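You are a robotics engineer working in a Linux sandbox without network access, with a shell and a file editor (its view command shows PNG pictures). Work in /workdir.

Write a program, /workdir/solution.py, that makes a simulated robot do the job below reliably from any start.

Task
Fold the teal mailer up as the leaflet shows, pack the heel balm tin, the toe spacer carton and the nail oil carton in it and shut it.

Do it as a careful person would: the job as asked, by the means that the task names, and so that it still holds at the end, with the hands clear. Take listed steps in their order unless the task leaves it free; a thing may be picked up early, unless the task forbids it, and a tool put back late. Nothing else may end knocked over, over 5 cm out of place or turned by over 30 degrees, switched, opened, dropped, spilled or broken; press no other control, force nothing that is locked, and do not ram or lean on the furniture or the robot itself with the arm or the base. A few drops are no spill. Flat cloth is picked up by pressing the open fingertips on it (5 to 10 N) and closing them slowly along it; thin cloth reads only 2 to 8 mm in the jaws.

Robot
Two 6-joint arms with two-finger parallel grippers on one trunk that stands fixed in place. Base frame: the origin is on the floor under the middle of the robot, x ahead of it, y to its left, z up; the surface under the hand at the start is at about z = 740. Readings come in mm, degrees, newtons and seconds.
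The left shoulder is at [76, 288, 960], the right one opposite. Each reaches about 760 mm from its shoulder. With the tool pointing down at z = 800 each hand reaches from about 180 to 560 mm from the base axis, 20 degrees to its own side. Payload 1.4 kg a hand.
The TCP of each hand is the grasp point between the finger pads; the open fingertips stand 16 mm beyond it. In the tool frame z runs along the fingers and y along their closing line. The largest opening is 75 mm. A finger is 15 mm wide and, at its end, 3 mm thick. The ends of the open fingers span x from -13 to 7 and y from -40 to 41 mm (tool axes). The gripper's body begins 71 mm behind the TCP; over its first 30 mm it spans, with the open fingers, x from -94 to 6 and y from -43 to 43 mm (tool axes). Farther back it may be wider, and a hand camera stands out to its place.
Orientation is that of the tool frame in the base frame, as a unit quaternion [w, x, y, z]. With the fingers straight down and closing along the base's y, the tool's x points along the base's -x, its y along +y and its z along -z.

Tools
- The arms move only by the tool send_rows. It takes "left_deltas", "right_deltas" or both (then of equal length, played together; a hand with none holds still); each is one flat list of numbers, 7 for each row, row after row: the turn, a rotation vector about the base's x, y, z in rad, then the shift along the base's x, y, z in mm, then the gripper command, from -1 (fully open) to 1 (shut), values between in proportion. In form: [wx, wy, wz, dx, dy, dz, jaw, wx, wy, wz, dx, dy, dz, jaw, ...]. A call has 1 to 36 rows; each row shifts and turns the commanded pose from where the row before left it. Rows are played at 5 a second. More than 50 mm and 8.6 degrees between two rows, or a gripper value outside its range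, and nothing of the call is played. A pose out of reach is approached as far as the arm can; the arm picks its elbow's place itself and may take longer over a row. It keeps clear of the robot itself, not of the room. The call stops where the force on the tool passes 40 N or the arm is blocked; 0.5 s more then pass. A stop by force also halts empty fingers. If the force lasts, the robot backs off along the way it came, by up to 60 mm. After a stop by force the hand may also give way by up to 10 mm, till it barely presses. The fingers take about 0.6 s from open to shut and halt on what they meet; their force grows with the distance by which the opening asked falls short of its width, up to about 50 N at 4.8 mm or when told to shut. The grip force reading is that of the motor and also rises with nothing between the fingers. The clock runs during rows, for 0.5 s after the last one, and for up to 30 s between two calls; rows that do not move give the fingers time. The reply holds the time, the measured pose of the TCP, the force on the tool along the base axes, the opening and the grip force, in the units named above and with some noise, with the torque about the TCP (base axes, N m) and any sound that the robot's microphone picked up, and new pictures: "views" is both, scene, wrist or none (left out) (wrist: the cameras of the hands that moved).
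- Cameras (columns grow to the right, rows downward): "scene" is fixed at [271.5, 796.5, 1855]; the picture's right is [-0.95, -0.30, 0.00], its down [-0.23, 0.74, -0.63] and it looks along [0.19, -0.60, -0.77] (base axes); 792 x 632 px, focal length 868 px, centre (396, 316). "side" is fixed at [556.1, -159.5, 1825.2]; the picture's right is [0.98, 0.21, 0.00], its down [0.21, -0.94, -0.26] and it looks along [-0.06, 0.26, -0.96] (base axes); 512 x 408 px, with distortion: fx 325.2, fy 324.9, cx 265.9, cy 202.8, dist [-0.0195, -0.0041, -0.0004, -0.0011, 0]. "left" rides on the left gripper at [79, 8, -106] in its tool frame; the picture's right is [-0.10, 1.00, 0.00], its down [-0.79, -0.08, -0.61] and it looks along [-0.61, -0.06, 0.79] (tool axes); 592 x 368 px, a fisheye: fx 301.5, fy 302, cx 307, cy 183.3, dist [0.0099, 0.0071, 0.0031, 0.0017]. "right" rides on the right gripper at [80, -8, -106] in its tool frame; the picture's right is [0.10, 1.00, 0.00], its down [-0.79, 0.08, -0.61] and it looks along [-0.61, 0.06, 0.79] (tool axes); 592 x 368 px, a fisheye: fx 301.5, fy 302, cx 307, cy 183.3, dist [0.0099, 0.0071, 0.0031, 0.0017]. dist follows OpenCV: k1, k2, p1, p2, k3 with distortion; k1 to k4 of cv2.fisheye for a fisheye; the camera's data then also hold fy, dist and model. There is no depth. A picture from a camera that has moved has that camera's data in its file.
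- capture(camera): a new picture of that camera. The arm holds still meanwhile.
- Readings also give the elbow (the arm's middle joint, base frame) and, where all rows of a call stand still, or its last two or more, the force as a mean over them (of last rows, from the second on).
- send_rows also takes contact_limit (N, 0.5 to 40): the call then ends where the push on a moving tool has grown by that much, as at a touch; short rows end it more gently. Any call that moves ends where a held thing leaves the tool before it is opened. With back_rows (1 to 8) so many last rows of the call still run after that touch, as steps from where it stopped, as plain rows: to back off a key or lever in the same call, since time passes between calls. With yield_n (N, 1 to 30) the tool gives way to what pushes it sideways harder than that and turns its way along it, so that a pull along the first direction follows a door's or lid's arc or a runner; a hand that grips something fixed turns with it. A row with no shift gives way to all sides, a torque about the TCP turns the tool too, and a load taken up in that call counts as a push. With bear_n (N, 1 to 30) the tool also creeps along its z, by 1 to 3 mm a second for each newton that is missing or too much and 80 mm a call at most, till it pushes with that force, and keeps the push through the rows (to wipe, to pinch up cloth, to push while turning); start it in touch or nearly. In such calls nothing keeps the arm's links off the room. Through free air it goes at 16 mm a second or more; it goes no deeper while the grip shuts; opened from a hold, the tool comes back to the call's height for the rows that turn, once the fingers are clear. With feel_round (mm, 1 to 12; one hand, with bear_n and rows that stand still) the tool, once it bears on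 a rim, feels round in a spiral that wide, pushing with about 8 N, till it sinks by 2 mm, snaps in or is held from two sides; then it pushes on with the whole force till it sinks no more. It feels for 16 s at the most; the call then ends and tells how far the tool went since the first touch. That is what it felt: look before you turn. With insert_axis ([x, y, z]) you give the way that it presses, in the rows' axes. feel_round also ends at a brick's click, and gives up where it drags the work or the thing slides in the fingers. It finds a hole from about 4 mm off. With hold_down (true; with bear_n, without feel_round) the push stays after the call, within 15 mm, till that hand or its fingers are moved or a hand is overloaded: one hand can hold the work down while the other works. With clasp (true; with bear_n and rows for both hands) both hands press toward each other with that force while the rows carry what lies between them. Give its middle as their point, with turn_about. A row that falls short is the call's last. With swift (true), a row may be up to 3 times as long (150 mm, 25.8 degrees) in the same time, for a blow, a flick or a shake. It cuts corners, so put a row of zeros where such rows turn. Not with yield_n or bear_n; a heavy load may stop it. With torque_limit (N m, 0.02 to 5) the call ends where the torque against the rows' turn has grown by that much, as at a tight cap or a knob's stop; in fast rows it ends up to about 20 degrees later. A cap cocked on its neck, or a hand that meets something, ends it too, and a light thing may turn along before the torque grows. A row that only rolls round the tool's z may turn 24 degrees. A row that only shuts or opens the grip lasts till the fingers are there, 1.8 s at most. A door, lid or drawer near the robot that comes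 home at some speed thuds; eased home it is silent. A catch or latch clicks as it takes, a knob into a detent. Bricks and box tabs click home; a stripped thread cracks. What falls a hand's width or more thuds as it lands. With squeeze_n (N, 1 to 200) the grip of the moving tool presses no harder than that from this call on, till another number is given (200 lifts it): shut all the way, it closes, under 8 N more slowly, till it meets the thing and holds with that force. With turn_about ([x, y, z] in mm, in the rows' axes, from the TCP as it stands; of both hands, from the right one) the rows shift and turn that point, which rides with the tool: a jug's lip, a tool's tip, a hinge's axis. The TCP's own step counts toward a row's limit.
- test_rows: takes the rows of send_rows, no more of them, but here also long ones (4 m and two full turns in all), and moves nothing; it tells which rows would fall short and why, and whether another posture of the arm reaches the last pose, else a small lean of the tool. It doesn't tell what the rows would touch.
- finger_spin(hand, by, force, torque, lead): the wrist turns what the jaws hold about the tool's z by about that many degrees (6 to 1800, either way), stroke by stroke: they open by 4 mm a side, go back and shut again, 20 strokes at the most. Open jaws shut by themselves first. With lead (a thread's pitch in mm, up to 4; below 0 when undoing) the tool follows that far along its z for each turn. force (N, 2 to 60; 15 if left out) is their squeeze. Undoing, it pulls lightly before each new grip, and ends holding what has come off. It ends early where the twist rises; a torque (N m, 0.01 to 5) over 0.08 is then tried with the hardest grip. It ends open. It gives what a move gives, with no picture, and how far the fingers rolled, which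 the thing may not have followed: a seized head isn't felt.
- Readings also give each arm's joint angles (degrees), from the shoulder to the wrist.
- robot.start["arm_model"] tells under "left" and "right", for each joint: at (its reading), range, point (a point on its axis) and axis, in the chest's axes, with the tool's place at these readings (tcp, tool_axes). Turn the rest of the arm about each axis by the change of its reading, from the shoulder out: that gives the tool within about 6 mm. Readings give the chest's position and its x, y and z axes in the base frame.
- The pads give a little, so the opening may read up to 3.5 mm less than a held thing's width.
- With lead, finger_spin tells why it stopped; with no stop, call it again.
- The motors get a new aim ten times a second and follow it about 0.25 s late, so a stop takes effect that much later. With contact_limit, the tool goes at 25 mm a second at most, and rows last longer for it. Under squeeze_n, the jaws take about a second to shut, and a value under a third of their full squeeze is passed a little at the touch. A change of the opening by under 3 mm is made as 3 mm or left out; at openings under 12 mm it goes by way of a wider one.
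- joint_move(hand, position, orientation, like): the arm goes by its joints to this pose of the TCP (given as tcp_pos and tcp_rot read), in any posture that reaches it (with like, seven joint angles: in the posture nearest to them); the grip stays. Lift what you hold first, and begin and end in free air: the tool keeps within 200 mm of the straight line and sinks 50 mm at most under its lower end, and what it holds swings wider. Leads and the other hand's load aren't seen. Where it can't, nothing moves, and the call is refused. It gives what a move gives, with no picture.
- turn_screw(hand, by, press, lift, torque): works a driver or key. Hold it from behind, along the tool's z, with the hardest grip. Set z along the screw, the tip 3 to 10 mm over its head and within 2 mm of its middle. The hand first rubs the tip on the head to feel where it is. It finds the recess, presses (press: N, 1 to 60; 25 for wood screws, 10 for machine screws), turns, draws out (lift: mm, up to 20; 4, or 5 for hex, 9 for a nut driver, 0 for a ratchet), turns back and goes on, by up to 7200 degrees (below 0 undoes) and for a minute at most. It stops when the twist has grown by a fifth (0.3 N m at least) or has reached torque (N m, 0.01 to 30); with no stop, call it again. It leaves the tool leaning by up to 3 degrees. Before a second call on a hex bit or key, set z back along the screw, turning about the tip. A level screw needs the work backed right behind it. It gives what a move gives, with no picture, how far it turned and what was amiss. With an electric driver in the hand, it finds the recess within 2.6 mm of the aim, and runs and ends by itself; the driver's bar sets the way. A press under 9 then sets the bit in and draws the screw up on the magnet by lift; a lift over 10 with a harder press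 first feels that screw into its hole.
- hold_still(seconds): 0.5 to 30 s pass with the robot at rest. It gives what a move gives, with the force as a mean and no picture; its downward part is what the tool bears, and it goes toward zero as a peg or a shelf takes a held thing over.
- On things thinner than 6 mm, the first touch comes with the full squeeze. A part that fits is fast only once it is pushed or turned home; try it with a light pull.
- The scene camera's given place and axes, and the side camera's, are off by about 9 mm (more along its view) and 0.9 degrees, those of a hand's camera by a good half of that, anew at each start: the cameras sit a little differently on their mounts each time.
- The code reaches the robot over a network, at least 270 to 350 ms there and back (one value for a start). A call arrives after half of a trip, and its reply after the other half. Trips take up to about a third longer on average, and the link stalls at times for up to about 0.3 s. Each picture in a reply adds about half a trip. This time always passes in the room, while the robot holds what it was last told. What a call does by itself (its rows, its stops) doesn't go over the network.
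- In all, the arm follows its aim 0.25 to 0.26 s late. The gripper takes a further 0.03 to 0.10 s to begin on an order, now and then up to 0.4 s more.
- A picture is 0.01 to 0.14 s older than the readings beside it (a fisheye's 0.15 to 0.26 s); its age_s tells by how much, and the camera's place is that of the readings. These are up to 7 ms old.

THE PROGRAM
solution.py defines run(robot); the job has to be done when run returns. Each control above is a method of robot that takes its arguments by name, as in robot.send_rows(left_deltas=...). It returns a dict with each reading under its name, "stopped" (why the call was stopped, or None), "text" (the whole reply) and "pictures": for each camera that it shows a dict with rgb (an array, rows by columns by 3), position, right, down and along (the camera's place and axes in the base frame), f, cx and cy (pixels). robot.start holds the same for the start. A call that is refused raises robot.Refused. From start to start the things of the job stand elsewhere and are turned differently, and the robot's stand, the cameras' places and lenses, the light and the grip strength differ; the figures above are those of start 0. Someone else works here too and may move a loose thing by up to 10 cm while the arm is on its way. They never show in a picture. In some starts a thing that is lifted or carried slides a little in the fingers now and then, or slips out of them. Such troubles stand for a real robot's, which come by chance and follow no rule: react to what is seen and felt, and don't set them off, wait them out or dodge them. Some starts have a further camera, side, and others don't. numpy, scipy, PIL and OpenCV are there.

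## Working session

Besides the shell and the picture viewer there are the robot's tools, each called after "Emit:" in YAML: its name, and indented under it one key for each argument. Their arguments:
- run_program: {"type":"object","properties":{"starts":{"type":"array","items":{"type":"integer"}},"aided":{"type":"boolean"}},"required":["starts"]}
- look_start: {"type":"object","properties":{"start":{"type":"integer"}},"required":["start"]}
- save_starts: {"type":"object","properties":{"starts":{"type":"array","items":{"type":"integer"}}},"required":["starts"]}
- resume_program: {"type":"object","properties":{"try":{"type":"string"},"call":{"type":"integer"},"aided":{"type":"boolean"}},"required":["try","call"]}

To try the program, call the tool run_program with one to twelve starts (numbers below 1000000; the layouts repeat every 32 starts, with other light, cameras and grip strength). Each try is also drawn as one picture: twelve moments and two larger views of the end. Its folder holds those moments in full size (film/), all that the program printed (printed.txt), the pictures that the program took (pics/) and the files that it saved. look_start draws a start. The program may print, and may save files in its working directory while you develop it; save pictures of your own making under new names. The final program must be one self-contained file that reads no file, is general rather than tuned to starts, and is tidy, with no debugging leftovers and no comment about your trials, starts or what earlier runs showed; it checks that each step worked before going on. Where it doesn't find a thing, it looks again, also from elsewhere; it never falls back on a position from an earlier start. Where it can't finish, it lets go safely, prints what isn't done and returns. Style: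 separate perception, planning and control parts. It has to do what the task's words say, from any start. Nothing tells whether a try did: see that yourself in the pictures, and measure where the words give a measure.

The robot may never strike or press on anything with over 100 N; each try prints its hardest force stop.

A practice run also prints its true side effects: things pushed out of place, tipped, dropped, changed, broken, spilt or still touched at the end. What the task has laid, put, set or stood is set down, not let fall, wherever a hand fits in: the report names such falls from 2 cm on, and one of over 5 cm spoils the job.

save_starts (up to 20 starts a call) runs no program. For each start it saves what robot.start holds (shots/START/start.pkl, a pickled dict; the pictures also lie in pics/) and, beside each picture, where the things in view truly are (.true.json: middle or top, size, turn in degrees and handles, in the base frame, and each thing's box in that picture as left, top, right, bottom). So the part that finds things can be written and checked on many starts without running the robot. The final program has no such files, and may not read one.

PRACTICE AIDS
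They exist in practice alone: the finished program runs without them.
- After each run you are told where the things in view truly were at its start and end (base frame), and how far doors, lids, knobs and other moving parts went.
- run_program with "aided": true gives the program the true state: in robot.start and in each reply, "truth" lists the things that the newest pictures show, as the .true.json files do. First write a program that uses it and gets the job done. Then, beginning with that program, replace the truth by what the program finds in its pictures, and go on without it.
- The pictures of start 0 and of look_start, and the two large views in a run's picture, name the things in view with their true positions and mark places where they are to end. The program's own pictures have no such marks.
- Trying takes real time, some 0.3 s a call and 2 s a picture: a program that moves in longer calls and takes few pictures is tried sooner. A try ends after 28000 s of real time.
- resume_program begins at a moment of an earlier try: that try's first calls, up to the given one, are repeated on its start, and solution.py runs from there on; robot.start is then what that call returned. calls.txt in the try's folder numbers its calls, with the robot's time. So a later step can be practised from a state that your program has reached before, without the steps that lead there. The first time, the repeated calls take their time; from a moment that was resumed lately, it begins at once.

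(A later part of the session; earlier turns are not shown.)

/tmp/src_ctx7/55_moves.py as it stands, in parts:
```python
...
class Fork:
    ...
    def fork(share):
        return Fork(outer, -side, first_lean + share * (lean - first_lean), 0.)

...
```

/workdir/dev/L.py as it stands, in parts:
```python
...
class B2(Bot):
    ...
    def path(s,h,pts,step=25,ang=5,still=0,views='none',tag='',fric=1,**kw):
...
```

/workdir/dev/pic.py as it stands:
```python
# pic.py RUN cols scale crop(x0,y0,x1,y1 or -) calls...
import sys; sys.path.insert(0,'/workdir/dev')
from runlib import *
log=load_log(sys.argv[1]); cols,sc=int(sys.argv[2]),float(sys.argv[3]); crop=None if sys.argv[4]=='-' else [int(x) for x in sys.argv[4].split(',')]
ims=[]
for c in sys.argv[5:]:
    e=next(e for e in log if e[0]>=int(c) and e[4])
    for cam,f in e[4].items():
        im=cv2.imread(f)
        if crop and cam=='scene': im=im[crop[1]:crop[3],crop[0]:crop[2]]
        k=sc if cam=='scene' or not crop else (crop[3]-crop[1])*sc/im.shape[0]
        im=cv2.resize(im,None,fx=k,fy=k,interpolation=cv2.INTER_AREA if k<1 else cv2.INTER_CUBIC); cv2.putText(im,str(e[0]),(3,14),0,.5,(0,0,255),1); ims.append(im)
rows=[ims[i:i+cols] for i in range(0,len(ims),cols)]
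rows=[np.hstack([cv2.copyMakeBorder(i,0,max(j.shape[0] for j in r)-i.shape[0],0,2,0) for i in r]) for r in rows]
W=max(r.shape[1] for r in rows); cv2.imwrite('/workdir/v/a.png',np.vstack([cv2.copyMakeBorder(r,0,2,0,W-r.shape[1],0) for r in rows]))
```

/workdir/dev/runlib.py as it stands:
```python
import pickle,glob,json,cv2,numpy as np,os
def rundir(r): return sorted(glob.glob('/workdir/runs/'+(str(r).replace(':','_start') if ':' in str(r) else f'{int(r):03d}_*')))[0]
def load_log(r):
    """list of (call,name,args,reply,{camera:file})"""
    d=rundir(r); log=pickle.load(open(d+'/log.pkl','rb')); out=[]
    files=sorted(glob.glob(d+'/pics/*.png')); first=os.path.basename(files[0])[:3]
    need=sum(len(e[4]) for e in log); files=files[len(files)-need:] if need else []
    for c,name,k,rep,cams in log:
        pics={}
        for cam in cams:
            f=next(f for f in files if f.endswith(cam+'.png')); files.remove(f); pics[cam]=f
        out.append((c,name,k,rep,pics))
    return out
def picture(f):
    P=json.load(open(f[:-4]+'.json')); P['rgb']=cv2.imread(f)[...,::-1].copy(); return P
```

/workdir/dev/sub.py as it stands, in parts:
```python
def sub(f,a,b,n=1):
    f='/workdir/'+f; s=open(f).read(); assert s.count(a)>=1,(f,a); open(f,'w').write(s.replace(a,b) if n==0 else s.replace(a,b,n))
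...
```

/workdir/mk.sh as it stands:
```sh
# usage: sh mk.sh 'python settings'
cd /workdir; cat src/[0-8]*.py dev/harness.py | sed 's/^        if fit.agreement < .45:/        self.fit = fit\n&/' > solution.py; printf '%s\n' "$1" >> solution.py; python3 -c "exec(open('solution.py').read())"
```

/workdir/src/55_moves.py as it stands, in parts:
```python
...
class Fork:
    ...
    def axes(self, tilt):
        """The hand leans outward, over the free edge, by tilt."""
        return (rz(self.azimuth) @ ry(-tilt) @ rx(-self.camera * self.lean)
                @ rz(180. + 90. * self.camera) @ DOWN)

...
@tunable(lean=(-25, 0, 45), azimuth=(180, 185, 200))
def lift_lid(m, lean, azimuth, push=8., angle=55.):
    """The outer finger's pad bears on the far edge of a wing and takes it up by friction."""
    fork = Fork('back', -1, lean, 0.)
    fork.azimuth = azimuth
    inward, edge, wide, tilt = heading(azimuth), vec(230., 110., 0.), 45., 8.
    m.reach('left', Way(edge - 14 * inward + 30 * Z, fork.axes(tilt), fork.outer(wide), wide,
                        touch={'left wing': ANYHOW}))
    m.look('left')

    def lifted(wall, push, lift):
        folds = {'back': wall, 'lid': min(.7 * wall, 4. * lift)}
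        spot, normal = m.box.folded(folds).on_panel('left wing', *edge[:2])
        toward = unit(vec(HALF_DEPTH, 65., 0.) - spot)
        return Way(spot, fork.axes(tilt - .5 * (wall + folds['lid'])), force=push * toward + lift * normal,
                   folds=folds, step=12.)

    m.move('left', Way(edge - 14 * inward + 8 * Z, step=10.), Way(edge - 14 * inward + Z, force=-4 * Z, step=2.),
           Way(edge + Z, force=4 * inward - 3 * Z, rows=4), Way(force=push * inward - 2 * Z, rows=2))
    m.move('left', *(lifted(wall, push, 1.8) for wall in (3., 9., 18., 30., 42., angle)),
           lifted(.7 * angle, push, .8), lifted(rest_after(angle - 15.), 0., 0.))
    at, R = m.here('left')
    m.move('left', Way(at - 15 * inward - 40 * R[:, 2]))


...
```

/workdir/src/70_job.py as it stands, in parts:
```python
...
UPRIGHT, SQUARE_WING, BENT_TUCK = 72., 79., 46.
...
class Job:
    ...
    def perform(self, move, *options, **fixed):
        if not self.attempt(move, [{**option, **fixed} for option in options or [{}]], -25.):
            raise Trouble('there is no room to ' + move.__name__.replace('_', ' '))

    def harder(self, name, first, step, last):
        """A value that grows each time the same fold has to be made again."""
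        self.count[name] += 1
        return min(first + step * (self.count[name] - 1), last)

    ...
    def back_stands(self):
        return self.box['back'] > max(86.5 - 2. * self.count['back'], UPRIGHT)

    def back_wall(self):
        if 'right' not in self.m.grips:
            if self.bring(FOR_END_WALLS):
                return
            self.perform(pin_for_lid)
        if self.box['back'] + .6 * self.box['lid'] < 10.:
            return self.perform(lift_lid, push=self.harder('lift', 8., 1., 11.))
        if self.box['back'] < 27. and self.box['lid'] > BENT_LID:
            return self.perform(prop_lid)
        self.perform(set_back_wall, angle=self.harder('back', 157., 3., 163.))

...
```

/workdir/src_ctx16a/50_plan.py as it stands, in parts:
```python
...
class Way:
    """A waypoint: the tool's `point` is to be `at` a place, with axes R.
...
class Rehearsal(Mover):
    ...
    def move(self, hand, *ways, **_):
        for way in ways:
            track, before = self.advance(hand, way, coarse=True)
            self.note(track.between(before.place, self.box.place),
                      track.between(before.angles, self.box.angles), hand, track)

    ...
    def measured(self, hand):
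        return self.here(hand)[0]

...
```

Emit:
resume_program:
  try: "071_start62"
  call: 74
  aided: true

```text
start 62: the program ran to its end; ended at 244 s after 55 calls; force stops 0; side effects: none; picture: runs/073_start62/film.png
truly, at the start (base frame, mm): teal mailer middle [438.0, 176.0, 741.0], turned -108.0 degrees; heel balm tin middle [495.0, -271.0, 756.0], turned 81.0 degrees; teal mailer inside top [442.0, 175.0, 743.0], turned -108.0 degrees; toe spacer carton middle [415.0, -266.0, 756.0], turned 87.0 degrees; nail oil carton middle [340.0, -261.0, 757.0], turned 92.0 degrees; order board middle [418.0, -266.0, 744.0], turned 86.0 degrees; teal mailer right front ear middle [312.0, 82.0, 741.0], turned to -0.0 degrees (shut 90.0, open 0.0); teal mailer right inner wall middle [376.0, -18.0, 741.0], turned to 0.0 degrees (shut 90.0, open 0.0); teal mailer right outer wall middle [397.0, 48.0, 741.0], turned to 0.0 degrees (shut 90.0, open 0.0); teal mailer right wall top middle [387.0, 14.0, 741.0], turned to 0.0 degrees (shut 90.0, open 0.0); teal mailer front wall middle [349.0, 204.0, 741.0], turned to 0.0 degrees (shut 90.0, open 0.0); teal mailer right back ear middle [487.0, 27.0, 741.0], turned to 0.0 degrees (shut 90.0, open 0.0); teal mailer right lid wing middle [580.0, 10.0, 741.0], turned to 0.0 degrees (shut 90.0, open 0.0); teal mailer left front ear middle [389.0, 325.0, 741.0], turned to -0.0 degrees (shut 90.0, open 0.0); teal mailer back wall middle [527.0, 148.0, 741.0], turned to -0.0 degrees (shut 90.0, open 0.0); teal mailer left outer wall middle [478.0, 305.0, 741.0], turned to 0.0 degrees (shut 90.0, open 0.0)
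truly, at the end (base frame, mm): teal mailer middle [425.0, 144.0, 741.0], turned 1.0 degrees; heel balm tin middle [495.0, -271.0, 756.0], turned 81.0 degrees; teal mailer inside top [425.0, 148.0, 743.0], turned 1.0 degrees; toe spacer carton middle [415.0, -266.0, 756.0], turned 87.0 degrees; nail oil carton middle [340.0, -261.0, 757.0], turned 92.0 degrees; teal mailer tuck flap middle [425.0, 194.0, 952.0], turned to -1.1 degrees (shut 90.0, open 0.0); teal mailer left lid wing middle [309.0, 196.0, 865.0], turned to 1.3 degrees (shut 90.0, open 0.0); teal mailer lid middle [425.0, 197.0, 864.0], turned to -3.3 degrees (shut 90.0, open 0.0); teal mailer left back ear middle [303.0, 219.0, 773.0], turned to -38.4 degrees (shut 90.0, open 0.0); order board middle [418.0, -266.0, 744.0], turned 86.0 degrees; teal mailer back wall middle [425.0, 203.0, 773.0], turned to 95.5 degrees (shut 90.0, open 0.0); teal mailer right lid wing middle [540.0, 198.0, 865.0], turned to 0.1 degrees (shut 90.0, open 0.0); teal mailer left outer wall middle [290.0, 143.0, 742.0], turned to 0.0 degrees (shut 90.0, open 0.0); teal mailer right back ear middle [546.0, 221.0, 773.0], turned to -38.4 degrees (shut 90.0, open 0.0); teal mailer left wall top middle [255.0, 143.0, 742.0], turned to -0.0 degrees (shut 90.0, open 0.0); teal mailer left inner wall middle [221.0, 142.0, 742.0], turned to 0.0 degrees (shut 90.0, open 0.0)
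truly, parts that move: teal mailer right front ear turns from 90 (shut) to 0 (open) degrees: -0 at the start, -13.1 to -0 on the way, -5.1 at the end; teal mailer right inner wall turns from 90 (shut) to 0 (open) degrees: 0 at the start, 0 to 0 on the way, 0 at the end; teal mailer right outer wall turns from 90 (shut) to 0 (open) degrees: 0 at the start, 0 to 0.3 on the way, 0 at the end; teal mailer right wall top turns from 90 (shut) to 0 (open) degrees: 0 at the start, 0 to 0 on the way, 0 at the end; teal mailer front wall turns from 90 (shut) to 0 (open) degrees: 0 at the start, 0 to 144.2 on the way, 59.8 at the end; teal mailer right back ear turns from 90 (shut) to 0 (open) degrees: 0 at the start, -76 to 0.1 on the way, -38.4 at the end; teal mailer right lid wing turns from 90 (shut) to 0 (open) degrees: 0 at the start, 0 to 0.1 on the way, 0.1 at the end; teal mailer left front ear turns from 90 (shut) to 0 (open) degrees: -0 at the start, -13.1 to -0 on the way, -5.1 at the end
stopped
wall 01:49:28 01:51:38 calls 129 time 242.1 real 130
```

```bash
cd /workdir && for f in runs/073_start62/trace.txt; do awk '/= (set_back_wall|lift_lid)/{p=1} /^#/{p=0} p&&!/~/' $f | sed 's/\[[-0-9 ]*\] err \[[-0-9 ]*\]//' | cut -c1-90 | head -24; done
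```

```text
 = set_back_wall Rik=12@27/36 first_lean=18 last_lean=10 first_along=52 last_along=50 last
   [80] look l 0.84   
   [82] peek   
   [84] peek  ba=32(+3) li=5(-5) 
   [86] peek  ba=43(+7) li=8(-8) 
   [88] peek  ba=54(+8) 
   [90] peek  ba=68(+4) li=12(-13) 
   [92] peek  ba=81(+4) li=8(-8) 
   [94] peek  ba=100(+0) 
   [96] peek  ba=115(-3) li=4(-4) 
   [98] peek  ba=130(-5) li=-5(-8) 
   [100] peek  ba=135(-0) li=-12(-11) tu=-4(+6) 
   [102] peek  LBE=-6(+8) 
   [104] peek  ba=138(+4) li=-17(-13) 
   [106] peek   
   [108] peek  fr=60(-11) li=-4(-26) LBE=-10(+12) RBE=-10(+9) tu=-1(+2) 
   [111] peek  ba=148(+9) LBE=-24(+26) RBE=-24(+23) 
   [113] peek  ba=151(+6) LBE=-36(+38) RBE=-36(+36) 
   [115] peek  ba=158(-0) LBE=-58(+60) RBE=-58(+57) 
   [117] peek  ba=162(-5) LBE=-76(+78) RBE=-76(+75) 
   [119] peek  ba=131(+4) LBE=-38(+40) RBE=-38(+38) 
   [121] peek  ba=100(+10) 
   [123] peek  ba=96(-10) 
   [125] peek   
```

```bash
cd /workdir && sh mk.sh "RESUME=('071_start68',71); FROM='fold up the back'; STOP='fold in the left'; SNAP={'lift_lid':('scene','side')}; SPLIT=True; MAXTRY=1; THR=.5; DIG=1
def _ph(s,*c):
    s.robot.truth=[]
    if 'side' in c:
        try: s.robot.capture(camera='side')
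        except Exception: pass
        s.robot.capture(camera='right')
    return Hands.photograph(s,*[x for x in c if x!='side'])
DevHands.photograph=_ph"
```

```text
(no output)
```

Emit:
resume_program:
  try: "071_start68"
  call: 71
  aided: true

```text
start 68: the program ran to its end; ended at 241 s after 69 calls; force stops 1, the hardest at 40 N; side effects: parcel is still touched; parcel front is still touched; picture: runs/074_start68/film.png
truly, at the start (base frame, mm): teal mailer middle [448.0, 195.0, 741.0], turned -105.0 degrees; heel balm tin middle [447.0, -228.0, 756.0], turned -54.0 degrees; teal mailer inside top [452.0, 194.0, 743.0], turned -105.0 degrees; toe spacer carton middle [507.0, -174.0, 756.0], turned -49.0 degrees; nail oil carton middle [564.0, -125.0, 757.0], turned -44.0 degrees; teal mailer front wall middle [359.0, 220.0, 741.0], turned to 0.0 degrees (shut 90.0, open 0.0); teal mailer right front ear middle [326.0, 96.0, 741.0], turned to -0.0 degrees (shut 90.0, open 0.0); teal mailer right outer wall middle [413.0, 65.0, 741.0], turned to 0.0 degrees (shut 90.0, open 0.0); teal mailer left front ear middle [393.0, 342.0, 741.0], turned to -0.0 degrees (shut 90.0, open 0.0); teal mailer right wall top middle [403.0, 31.0, 741.0], turned to 0.0 degrees (shut 90.0, open 0.0); teal mailer left outer wall middle [484.0, 325.0, 741.0], turned to 0.0 degrees (shut 90.0, open 0.0); teal mailer back wall middle [538.0, 170.0, 741.0], turned to -0.0 degrees (shut 90.0, open 0.0); teal mailer right inner wall middle [394.0, -2.0, 741.0], turned to 0.0 degrees (shut 90.0, open 0.0); teal mailer right back ear middle [503.0, 48.0, 741.0], turned to 0.0 degrees (shut 90.0, open 0.0); teal mailer left wall top middle [493.0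, 359.0, 741.0], turned to 0.0 degrees (shut 90.0, open 0.0); teal mailer left back ear middle [570.0, 294.0, 741.0], turned to 0.0 degrees (shut 90.0, open 0.0)
truly, at the end (base frame, mm): teal mailer middle [420.0, 125.0, 741.0], turned -2.0 degrees; heel balm tin middle [451.0, -232.0, 756.0], turned -60.0 degrees; teal mailer inside top [420.0, 129.0, 743.0], turned -2.0 degrees; toe spacer carton middle [517.0, -185.0, 756.0], turned -54.0 degrees; nail oil carton middle [577.0, -141.0, 757.0], turned -49.0 degrees; teal mailer front wall middle [417.0, 43.0, 765.0], turned to 48.1 degrees (shut 90.0, open 0.0); teal mailer left front ear middle [290.0, 46.0, 762.0], turned to -6.2 degrees (shut 90.0, open 0.0); teal mailer left outer wall middle [285.0, 130.0, 742.0], turned to 0.5 degrees (shut 90.0, open 0.0); teal mailer back wall middle [423.0, 218.0, 742.0], turned to 0.8 degrees (shut 90.0, open 0.0); teal mailer left wall top middle [250.0, 131.0, 742.0], turned to 0.0 degrees (shut 90.0, open 0.0); teal mailer left back ear middle [296.0, 221.0, 742.0], turned to 0.6 degrees (shut 90.0, open 0.0); teal mailer right front ear middle [544.0, 37.0, 762.0], turned to -5.0 degrees (shut 90.0, open 0.0); teal mailer right outer wall middle [555.0, 120.0, 742.0], turned to 0.1 degrees (shut 90.0, open 0.0); teal mailer left inner wall middle [216.0, 132.0, 742.0], turned to -0.0 degrees (shut 90.0, open 0.0); teal mailer right back ear middle [551.0, 212.0, 742.0], turned to 0.2 degrees (shut 90.0, open 0.0); teal mailer right wall top middle [590.0, 119.0, 742.0], turned to 0.1 degrees (shut 90.0, open 0.0)
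truly, parts that move: teal mailer front wall turns from 90 (shut) to 0 (open) degrees: 0 at the start, 0 to 145.4 on the way, 48.1 at the end; teal mailer right front ear turns from 90 (shut) to 0 (open) degrees: -0 at the start, -15 to -0 on the way, -5 at the end; teal mailer right outer wall turns from 90 (shut) to 0 (open) degrees: 0 at the start, 0 to 0.8 on the way, 0.1 at the end; teal mailer left front ear turns from 90 (shut) to 0 (open) degrees: -0 at the start, -15 to -0 on the way, -6.2 at the end; teal mailer right wall top turns from 90 (shut) to 0 (open) degrees: 0 at the start, 0 to 0.1 on the way, 0.1 at the end; teal mailer left outer wall turns from 90 (shut) to 0 (open) degrees: 0 at the start, -0.1 to 0.9 on the way, 0.5 at the end; teal mailer back wall turns from 90 (shut) to 0 (open) degrees: -0 at the start, -0.1 to 16.7 on the way, 0.8 at the end; teal mailer right inner wall turns from 90 (shut) to 0 (open) degrees: 0 at the start, 0 to 0 on the way, 0 at the end
stopped
wall 01:56:31 01:58:40 calls 140 time 239.5 real 129
```

```bash
cd /workdir && for f in runs/074_start68/trace.txt; do awk '/= (set_back_wall|lift_lid)/{p=1} /^#/{p=0} p' $f | sed 's/\[[-0-9 ]*\] err \[[-0-9 ]*\]//' | cut -c1-140 | sed 's/ w .*//' | paste -sd' ' | sed 's/  */ /g; s/~/\n/g' | head -40; done
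```

```text
 = lift_lid Lbox=13@13/21 lean=0 azimuth=185 push=8 
81 travel l at [244 111 30] short [-6 4 4] [83] look l 0.92 fr=49(-1) RFE=-5(-0) 
84 move l at [244 111 8] short [-3 1 3] [87] peek 
88 move l at [244 111 1] short [-4 1 0] [91] peek 
92 move l at [230 110 1] short [-10 1 -1] [95] peek 
96 move l at [230 110 1] short [-4 1 -0] [99] peek 
100 move l at [229 110 14] short [-3 2 4] [103] peek ba=2(+1) li=1(+1) 
104 move l at [225 110 39] short [-3 3 1] [107] peek ba=8(+1) li=7(-1) 
108 move l at [217 110 66] short [-2 3 0] [111] peek ba=13(+5) li=13(-6) LW=1(-1) 
112 move l at [200 110 97] short [0 4 1] [115] peek ba=17(+13) li=26(-19) 
116 move l at [177 110 123] short [28 12 9] [119] peek ba=1(+41) li=7(+0) 
120 move l at [147 110 146] short [28 11 15] [123] peek 
124 move l at [190 110 111] short [26 10 9] [127] peek 
128 move l at [221 110 55] short [1 1 4] [131] peek 
132 move l at [235 111 95] short [-0 1 2] [135] peek 
137 travel l at [219 83 271] short [-0 -6 0] [140] look lr 0.96 fr=48(-0) stopped wall 01:56:31 01:58:40 calls 140 time 239.5 real 129
```

```bash
cd /workdir && sh mk.sh "RESUME=('071_start68',71); FROM='fold up the back'; STOP='fold in the left'; SNAP={'lift_lid':('scene',),'set_back_wall':('scene',)}; SPLIT=True; MAXTRY=2; THR=.9; DIG=0
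_h=Job.harder
Job.harder=lambda s,n,*a: 5.5 if n=='lift' else _h(s,n,*a)"; cat > dev/peeks.sh <<'P'
awk '/= (set_back_wall|lift_lid|prop_lid)/{p=1} /^#/{p=0} p' runs/$1/trace.txt | sed 's/\[[-0-9 ]*\] err \[[-0-9 ]*\]//' | cut -c1-140 | sed 's/ w .*//; s/([-+][0-9]*)//g; s/\[[0-9]*\] peek//; s/move l at//' | paste -sd' ' | sed 's/  */ /g; s/~[0-9]*/\n/g' | head -${2:-50}
P
```

```text
(no output)
```

Emit:
resume_program:
  try: "071_start68"
  call: 71
  aided: true

```text
start 68: the program ran to its end; ended at 265 s after 76 calls; force stops 0; side effects: parcel is still touched; parcel front is still touched; picture: runs/075_start68/film.png
truly, at the start (base frame, mm): teal mailer middle [448.0, 195.0, 741.0], turned -105.0 degrees; heel balm tin middle [447.0, -228.0, 756.0], turned -54.0 degrees; teal mailer inside top [452.0, 194.0, 743.0], turned -105.0 degrees; toe spacer carton middle [507.0, -174.0, 756.0], turned -49.0 degrees; nail oil carton middle [564.0, -125.0, 757.0], turned -44.0 degrees; teal mailer front wall middle [359.0, 220.0, 741.0], turned to 0.0 degrees (shut 90.0, open 0.0); teal mailer right front ear middle [326.0, 96.0, 741.0], turned to -0.0 degrees (shut 90.0, open 0.0); teal mailer right outer wall middle [413.0, 65.0, 741.0], turned to 0.0 degrees (shut 90.0, open 0.0); teal mailer left front ear middle [393.0, 342.0, 741.0], turned to -0.0 degrees (shut 90.0, open 0.0); teal mailer right wall top middle [403.0, 31.0, 741.0], turned to 0.0 degrees (shut 90.0, open 0.0); teal mailer left outer wall middle [484.0, 325.0, 741.0], turned to 0.0 degrees (shut 90.0, open 0.0); teal mailer back wall middle [538.0, 170.0, 741.0], turned to -0.0 degrees (shut 90.0, open 0.0); teal mailer right inner wall middle [394.0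, -2.0, 741.0], turned to 0.0 degrees (shut 90.0, open 0.0); teal mailer right back ear middle [503.0, 48.0, 741.0], turned to 0.0 degrees (shut 90.0, open 0.0); teal mailer left wall top middle [493.0, 359.0, 741.0], turned to 0.0 degrees (shut 90.0, open 0.0); teal mailer left back ear middle [570.0, 294.0, 741.0], turned to 0.0 degrees (shut 90.0, open 0.0)
truly, at the end (base frame, mm): teal mailer middle [420.0, 125.0, 741.0], turned -2.0 degrees; heel balm tin middle [451.0, -232.0, 756.0], turned -60.0 degrees; teal mailer inside top [420.0, 129.0, 743.0], turned -2.0 degrees; toe spacer carton middle [517.0, -185.0, 756.0], turned -54.0 degrees; nail oil carton middle [577.0, -141.0, 757.0], turned -49.0 degrees; teal mailer front wall middle [417.0, 43.0, 764.0], turned to 47.1 degrees (shut 90.0, open 0.0); teal mailer left front ear middle [290.0, 46.0, 762.0], turned to -6.2 degrees (shut 90.0, open 0.0); teal mailer left outer wall middle [285.0, 130.0, 742.0], turned to 0.6 degrees (shut 90.0, open 0.0); teal mailer back wall middle [423.0, 217.0, 752.0], turned to 18.6 degrees (shut 90.0, open 0.0); teal mailer left wall top middle [250.0, 131.0, 742.0], turned to 0.0 degrees (shut 90.0, open 0.0); teal mailer left back ear middle [296.0, 220.0, 751.0], turned to 0.6 degrees (shut 90.0, open 0.0); teal mailer right front ear middle [545.0, 37.0, 762.0], turned to -4.8 degrees (shut 90.0, open 0.0); teal mailer right outer wall middle [555.0, 121.0, 742.0], turned to 0.1 degrees (shut 90.0, open 0.0); teal mailer left inner wall middle [216.0, 132.0, 742.0], turned to -0.0 degrees (shut 90.0, open 0.0); teal mailer right back ear middle [551.0, 211.0, 751.0], turned to 0.2 degrees (shut 90.0, open 0.0); teal mailer right wall top middle [590.0, 119.0,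 742.0], turned to 0.1 degrees (shut 90.0, open 0.0)
truly, parts that move: teal mailer front wall turns from 90 (shut) to 0 (open) degrees: 0 at the start, 0 to 76.6 on the way, 47.1 at the end; teal mailer right front ear turns from 90 (shut) to 0 (open) degrees: -0 at the start, -6.2 to -0 on the way, -4.8 at the end; teal mailer right outer wall turns from 90 (shut) to 0 (open) degrees: 0 at the start, 0 to 0.2 on the way, 0.1 at the end; teal mailer left front ear turns from 90 (shut) to 0 (open) degrees: -0 at the start, -6.2 to -0 on the way, -6.2 at the end; teal mailer right wall top turns from 90 (shut) to 0 (open) degrees: 0 at the start, 0 to 0.1 on the way, 0.1 at the end; teal mailer left outer wall turns from 90 (shut) to 0 (open) degrees: 0 at the start, 0 to 0.6 on the way, 0.6 at the end; teal mailer back wall turns from 90 (shut) to 0 (open) degrees: -0 at the start, -0 to 53.7 on the way, 18.6 at the end; teal mailer right inner wall turns from 90 (shut) to 0 (open) degrees: 0 at the start, 0 to 0 on the way, 0 at the end
stopped
wall 01:59:43 02:02:39 calls 147 time 263.1 real 176
```

```bash
cd /workdir && sh dev/peeks.sh 075_start68
```

```text
 = lift_lid Lbox=13@13/21 lean=0 azimuth=185 push=6 
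 travel l at [244 111 30] short [-6 5 4] [83] look l 0.92 fr=48 RFE=-5 
 [244 111 8] short [-3 1 2] 
 [244 111 1] short [-3 1 0] 
 [230 110 1] short [-9 1 -1] 
 [230 110 1] short [-5 0 -0] 
 [229 110 14] short [-3 2 3] ba=2 li=2 
 [225 110 39] short [-3 3 1] ba=8 li=7 
 [217 110 66] short [-2 3 0] ba=14 li=12 LW=1 
 [200 110 97] short [-2 4 -1] ba=25 li=14 
 [177 110 123] short [-1 4 -2] ba=37 
 [147 110 146] short [7 3 2] ba=12 li=-2 
 [190 110 111] short [20 8 6] 
 [221 110 55] short [3 1 3] 
 [235 111 95] short [-0 1 1] 
 travel l at [219 83 271] short [1 -6 0] [113] look lr 0.96 = lift_lid Lbox=-10@1/21 lean=4 azimuth=185 push=6 
 travel l at [244 111 30] short [1 5 3] [116] look l 0.93 ba=10 
 [244 111 8] short [-2 3 1] ba=5 
 [244 111 1] short [-2 3 -1] ba=3 
 [230 110 1] short [-6 3 -1] LW=0 
 [230 110 1] short [-5 3 -1] 
 [229 110 14] short [-4 4 -1] ba=7 
 [225 110 39] short [-4 4 -3] ba=15 
 [217 110 66] short [-3 5 -4] ba=23 li=2 
 [200 110 97] short [-1 5 -6] ba=33 li=4 LW=1 
 [177 110 124] short [0 5 -6] ba=44 li=6 LW=3 
 [147 110 146] short [-1 4 -5] ba=54 li=9 LW=1 
 [189 110 111] short [-2 4 -6] ba=37 li=6 
 [221 110 55] short [-5 3 -1] ba=19 li=-0 
 [235 114 95] short [-1 4 -2] 
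 travel l at [219 83 271] short [-1 -5 -2] [147] look lr 0.95 stopped wall 01:59:43 02:02:39 calls 147 time 263.1 real 176
```

```bash
cd /workdir && cp src_ctx16a/55_moves.py src_ctx16a/70_job.py src/ && python3 - <<'P'
import sys; sys.path.insert(0,'dev')
from sub import *
sub('src/55_moves.py','''def lift_lid(m, lean, azimuth, push=8., angle=55.):
    """The outer finger's pad bears on the far edge of a wing and takes it up by friction."""
''','''def lift_lid(m, lean, azimuth, gently, push=8., angle=55.):
    """The outer finger's pad bears on the far edge of a wing and takes it up by friction.

    It pushes gently until the back wall's crease has given way, lest the lid buckle at its own crease first.
    """
''')
sub('src/55_moves.py','''        return Way(spot, fork.axes(tilt - .5 * (wall + folds['lid'])), force=push * toward + lift * normal,
''','''        return Way(spot + miss, fork.axes(tilt - .5 * (wall + folds['lid'])), force=push * toward + lift * normal,
''')
sub('src/55_moves.py','''Way(force=push * inward - 2 * Z, rows=2))
    m.move('left', *(lifted(wall, push, 1.8) for wall in (3., 9., 18., 30., 42., angle)),
''','''Way(force=push * inward - 2 * Z, rows=2))
    miss = np.clip(m.measured('left') - edge, -4., 6.) * X
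    m.move('left', *(lifted(wall, gently if wall < 35. else push, 1.8) for wall in (3., 9., 18., 30., 42., angle)),
''')
sub('src/70_job.py','''push=self.harder('lift', 8., 1., 11.)''','''gently=self.harder('lift', 5.5, 1., 10.)''')
sub('src/70_job.py','''        return self.box['back'] > max(86.5 - 2. * self.count['back'], UPRIGHT)
''','''        tries = self.count['back']
        return self.box['back'] > max(86.5 - 2. * tries, UPRIGHT) and (self.box['lid'] < 10. or tries > 5)
''')
sub('src/70_job.py','''            self.perform(pin_for_lid)
''','''            self.perform(pin_for_lid, lean_u=-30. if self.box['lid'] > 10. else -38.)
''')
P
sh mk.sh "RESUME=('071_start68',151); FROM='fold up the back'; STOP='fold in the left'; MAXTRY=3;SNAP={'set_back_wall':('scene',)}"
```

```text
(no output)
```

Emit:
resume_program:
  try: "071_start68"
  call: 151
  aided: true

```text
start 68: the program ran to its end; ended at 446 s after 43 calls; force stops 0; side effects: none; picture: runs/076_start68/film.png
truly, at the start (base frame, mm): teal mailer middle [448.0, 195.0, 741.0], turned -105.0 degrees; heel balm tin middle [447.0, -228.0, 756.0], turned -54.0 degrees; teal mailer inside top [452.0, 194.0, 743.0], turned -105.0 degrees; toe spacer carton middle [507.0, -174.0, 756.0], turned -49.0 degrees; nail oil carton middle [564.0, -125.0, 757.0], turned -44.0 degrees; teal mailer front wall middle [359.0, 220.0, 741.0], turned to 0.0 degrees (shut 90.0, open 0.0); teal mailer right front ear middle [326.0, 96.0, 741.0], turned to -0.0 degrees (shut 90.0, open 0.0); teal mailer right outer wall middle [413.0, 65.0, 741.0], turned to 0.0 degrees (shut 90.0, open 0.0); teal mailer left front ear middle [393.0, 342.0, 741.0], turned to -0.0 degrees (shut 90.0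, open 0.0); teal mailer right wall top middle [403.0, 31.0, 741.0], turned to 0.0 degrees (shut 90.0, open 0.0); teal mailer left outer wall middle [484.0, 325.0, 741.0], turned to 0.0 degrees (shut 90.0, open 0.0); teal mailer back wall middle [538.0, 170.0, 741.0], turned to -0.0 degrees (shut 90.0, open 0.0); teal mailer right inner wall middle [394.0, -2.0, 741.0], turned to 0.0 degrees (shut 90.0, open 0.0); teal mailer right back ear middle [503.0, 48.0, 741.0], turned to 0.0 degrees (shut 90.0, open 0.0); teal mailer left wall top middle [493.0, 359.0, 741.0], turned to 0.0 degrees (shut 90.0, open 0.0); teal mailer left back ear middle [570.0, 294.0, 741.0], turned to 0.0 degrees (shut 90.0, open 0.0)
truly, at the end (base frame, mm): teal mailer middle [427.0, 84.0, 742.0], turned -1.0 degrees; heel balm tin middle [451.0, -232.0, 756.0], turned -60.0 degrees; teal mailer inside top [427.0, 88.0, 743.0], turned -1.0 degrees; toe spacer carton middle [517.0, -185.0, 756.0], turned -54.0 degrees; nail oil carton middle [577.0, -141.0, 757.0], turned -49.0 degrees; teal mailer tuck flap middle [427.0, 115.0, 949.0], turned to -18.4 degrees (shut 90.0, open 0.0); teal mailer left lid wing middle [312.0, 127.0, 864.0], turned to -1.2 degrees (shut 90.0, open 0.0); teal mailer lid middle [427.0, 124.0, 863.0], turned to 4.7 degrees (shut 90.0, open 0.0); teal mailer left back ear middle [306.0, 160.0, 774.0], turned to -37.6 degrees (shut 90.0, open 0.0); teal mailer back wall middle [428.0, 141.0, 773.0], turned to 97.4 degrees (shut 90.0, open 0.0); teal mailer right lid wing middle [543.0, 123.0, 864.0], turned to -1.1 degrees (shut 90.0, open 0.0); teal mailer right back ear middle [550.0, 156.0, 774.0], turned to -37.7 degrees (shut 90.0, open 0.0); teal mailer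 left outer wall middle [292.0, 86.0, 741.0], turned to -0.0 degrees (shut 90.0, open 0.0); order board middle [514.0, -187.0, 744.0], turned -55.0 degrees; teal mailer left wall top middle [257.0, 87.0, 741.0], turned to -0.0 degrees (shut 90.0, open 0.0); teal mailer left inner wall middle [222.0, 87.0, 741.0], turned to -0.0 degrees (shut 90.0, open 0.0)
truly, parts that move: teal mailer front wall turns from 90 (shut) to 0 (open) degrees: 0 at the start, 0 to 90.5 on the way, 59.4 at the end; teal mailer right front ear turns from 90 (shut) to 0 (open) degrees: -0 at the start, -4.9 to -0 on the way, -3.7 at the end; teal mailer right outer wall turns from 90 (shut) to 0 (open) degrees: 0 at the start, 0 to 0.1 on the way, 0 at the end; teal mailer left front ear turns from 90 (shut) to 0 (open) degrees: -0 at the start, -6.2 to -0 on the way, -6.2 at the end; teal mailer right wall top turns from 90 (shut) to 0 (open) degrees: 0 at the start, 0 to 0.1 on the way, 0.1 at the end; teal mailer left outer wall turns from 90 (shut) to 0 (open) degrees: 0 at the start, -0.4 to 0.6 on the way, -0 at the end; teal mailer back wall turns from 90 (shut) to 0 (open) degrees: -0 at the start, -0 to 161.6 on the way, 97.4 at the end; teal mailer right inner wall turns from 90 (shut) to 0 (open) degrees: 0 at the start, 0 to 0 on the way, 0 at the end
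stopped
wall 02:06:53 02:09:07 calls 194 time 444.4 real 135
```

```bash
cd /workdir && grep -v '^      ~' runs/076_start68/trace.txt | cut -c1-150 | head -50
```

```text
   [154] look lr 0.97 [416 49 100] err [-4 18 2]  
# fold up the back wall @154 t=363 real=4
 = carry Rik=7@0/25 lean=12 along=57 tilt=12 left camera=1 [415 120 89]
   [158] look l 0.93 [416 50 100] err [-5 18 2] fr=59(-0) 
   [169] look lr 0.95 moved[5 -10 1] [426 91 88] err [-6 19 2] ba=90(-0) 
# fold up the back wall @169 t=400 real=58
 = pin_for_lid Rbox=1@1/7 u=-24 v=25 lean_u=-30 lean_v=24 camera=72 
   [172] look r 0.93 [426 90 88] err [-6 18 2] fr=77(-1) 
 = set_back_wall Rik=7@15/24 first_lean=16 last_lean=10 first_along=50 last_along=50 last_tilt=30 angle=157 
   [178] look l 0.92 [426 91 88] err [-6 18 2] fr=57(-3) 
   [180] peek [426 91 88] err [-7 18 2] ba=148(-6) li=-26(-4) LBE=-35(+11) tu=-20(+5) 
   [182] peek [426 91 88] err [-7 18 2] li=-13(-17) RBE=-37(+13) 
   [185] peek [426 91 88] err [-7 18 2] ba=156(+1) li=4(-49) LBE=-54(+29) RBE=-54(+30) 
   [187] peek [426 91 88] err [-7 18 2] ba=162(-5) li=-3(-42) LBE=-75(+50) RBE=-75(+51) 
   [189] peek [426 84 89] err [-7 25 1] ba=97(-11) li=5(-5) LBE=-38(+16) RBE=-38(+16) 
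   [194] look lr 0.96 [427 84 89] err [-6 20 2]  
stopped
wall 02:06:53 02:09:07 calls 194 time 444.4 real 135
```

```bash
cd /workdir && python3 dev/pic.py 071:67 3 0.62 - 283 285 327 330 348 351 424 427 430 && grep -A30 '\[424\] spot' runs/071_start67/trace.txt | grep spot | cut -c1-100 | head -8
```

```text
   [424] spot False heel [371 16 12] top 20 q 0.01 true [362 21 768] 96.0 tilt 81
   [427] spot False heel [371 16 12] top 20 q 0.01 true [362 21 768] 96.0 tilt 81
   [430] spot False heel [371 16 12] top 20 q 0.01 true [362 21 768] 96.0 tilt 81
   [433] spot False heel [371 16 12] top 20 q 0.02 true [362 21 768] 96.0 tilt 81
   [436] spot False heel [371 16 12] top 20 q 0.02 true [362 21 768] 96.0 tilt 81
   [439] spot False heel [371 16 12] top 20 q 0.02 true [362 21 768] 96.0 tilt 81
   [442] spot False heel [371 16 12] top 20 q 0.01 true [362 21 768] 96.0 tilt 81
   [448] spot False heel [371 15 12] top 20 q 0.01 true [362 21 768] 96.0 tilt 81
```

View /workdir/v/a.png

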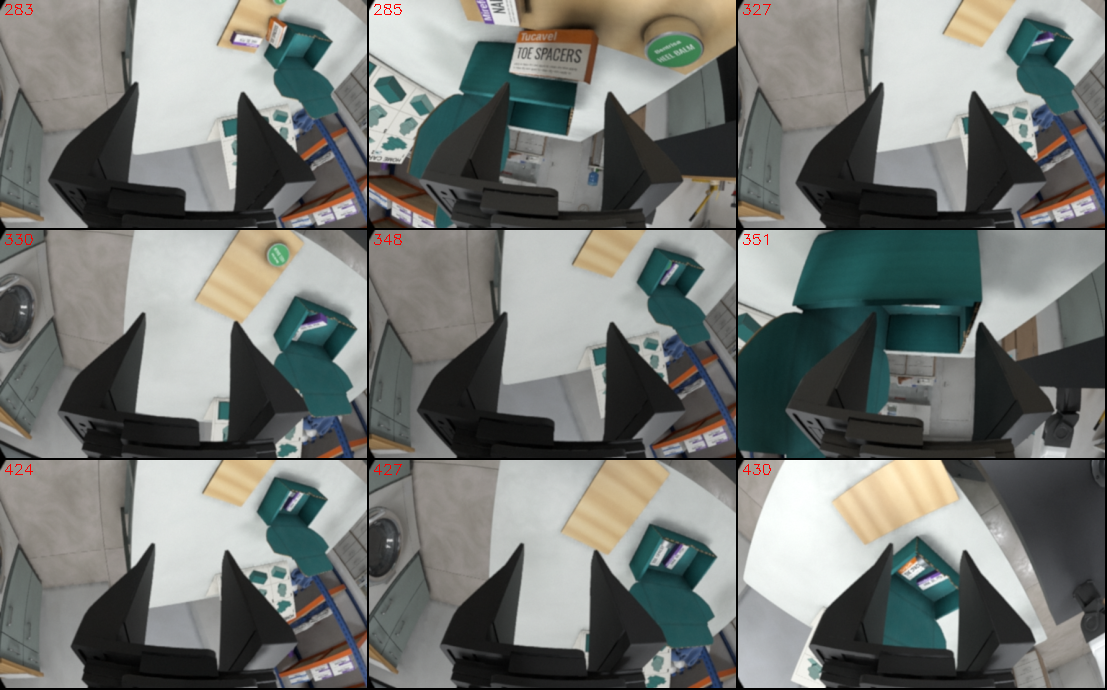

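```bash
cd /workdir && grep -n "Block\|CAMERA\|^TIP\|^PALM\|TIP, \|^import\|^from" src/*.py dev/dry.py | cut -c1-140 | head -30; sed -n 13,52p src/50_plan.py; sed -n 1,22p src/10_geom.py; grep -n "def relative" -A8 src/30_mailer.py
```

```text
src/10_geom.py:7:import collections
src/10_geom.py:8:import itertools
src/10_geom.py:9:import re
src/10_geom.py:10:from functools import partial
src/10_geom.py:12:import cv2
src/10_geom.py:13:import numpy as np
src/20_arm.py:12:TIP, PALM = vec(0., 0., 16.), vec(6., 0., -71.)
src/20_arm.py:85:IS_CAMERA = np.r_[HAND_CENTRES[:, 0] > 10., [False] * 16]
src/20_arm.py:87:IS_HAND = (FROM_TIP < 100.) & ~IS_CAMERA
src/20_arm.py:105:    ahead = np.maximum(b[..., 0] - np.where(IS_CAMERA[:-12], 156., 183.), 0.)
src/20_arm.py:112:    a, b, r = a[:, big], b[:, big], (RADII + np.where(IS_CAMERA, 4., 12.))[big]
src/50_plan.py:50:    return Way(p + R @ TIP, R, TIP, opening, False, np.zeros(3), {})
src/50_plan.py:74:class Block:
src/50_plan.py:87:class Item(Block):
src/56_moves2.py:78:    return Way(R @ vec(*spot, 0.) + p, np.c_[np.cross(y, z), y, z], TIP, folds=folds, **more)
src/56_moves2.py:90:    m.reach(hand, Way(grip.at - 62 * grip.R[:, 2], grip.R, TIP, 50., touch={'tuck': ANYHOW, 'lid': ANYHOW}))
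dev/dry.py:2:import os; os.environ['OPENBLAS_NUM_THREADS']='1'; os.environ['OMP_NUM_THREADS']='1'
dev/dry.py:4:from scipy.spatial.transform import Rotation as Ro
class Way:
    """A waypoint: the tool's `point` is to be `at` a place, with axes R.

    What is left out stays as it was.  `force` is the push that the hand is to
    exert, `shut` tells the fingers to squeeze (`opening` is then what they are
    expected to reach), `touch` tells which panels the fingers may lie
    against, and how, and `folds` the crease angles that are expected there.
    """

    KEPT = ('at', 'R', 'point', 'opening', 'shut', 'force', 'touch')

    def __init__(self, at=None, R=None, point=None, opening=None, shut=None, force=None,
                 touch=None, folds=None, place=None, frame=None, step=25., turn=6., rows=1):
        self.at, self.R, self.point, self.opening = at, R, point, opening
        self.shut, self.force, self.touch = shut, force, touch
        self.folds, self.place, self.frame = folds or {}, place, frame
        self.step, self.turn, self.rows = step, turn, rows

    def following(self, last, place):
        """This waypoint in the robot's frame, filled in from the one before."""
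        turn, origin = frame_of(place if self.frame is None else self.frame)
        full = Way(step=self.step, turn=self.turn, rows=self.rows)
        for key in self.KEPT:
            value = getattr(self, key)
            if value is None:
                value = getattr(last, key)
            elif key in ('at', 'R', 'force'):
                value = turn @ value + (origin if key == 'at' else 0.)
            setattr(full, key, value)
        return full

    def tcp(self):
        return self.at - self.R @ self.point


def free_way(hand, q, opening):
    *_, p, R = forward(hand, q)
    return Way(p + R @ TIP, R, TIP, opening, False, np.zeros(3), {})


"""Folds a die-cut mailer, packs three things in it and shuts it.

Lengths are in mm, angles in degrees and forces in N.  The mailer's frame has
its origin on the table under the middle of the base, x toward the lid, y to
the left and z up.
"""
import collections
import itertools
import re
from functools import partial

import cv2
import numpy as np

# ======================================================================
# Geometry
# ======================================================================

X, Y, Z = np.eye(3)
DOWN = np.diag([-1., 1., -1.])
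TABLE_Z = 740.

121:    def relative(self, place):
122-        """A place on the table in the mailer's frame."""
123-        return (place - self.place) @ rz(self.place[2])
124-
125-    def absolute(self, place):
126-        return self.place + rz(self.place[2]) @ place
127-
128-    def holds(self, thing):
129-        return bool((np.abs(self.relative(thing.place)[:2]) < (HALF_DEPTH - 10., HALF_WIDTH - 15.)).all())
```

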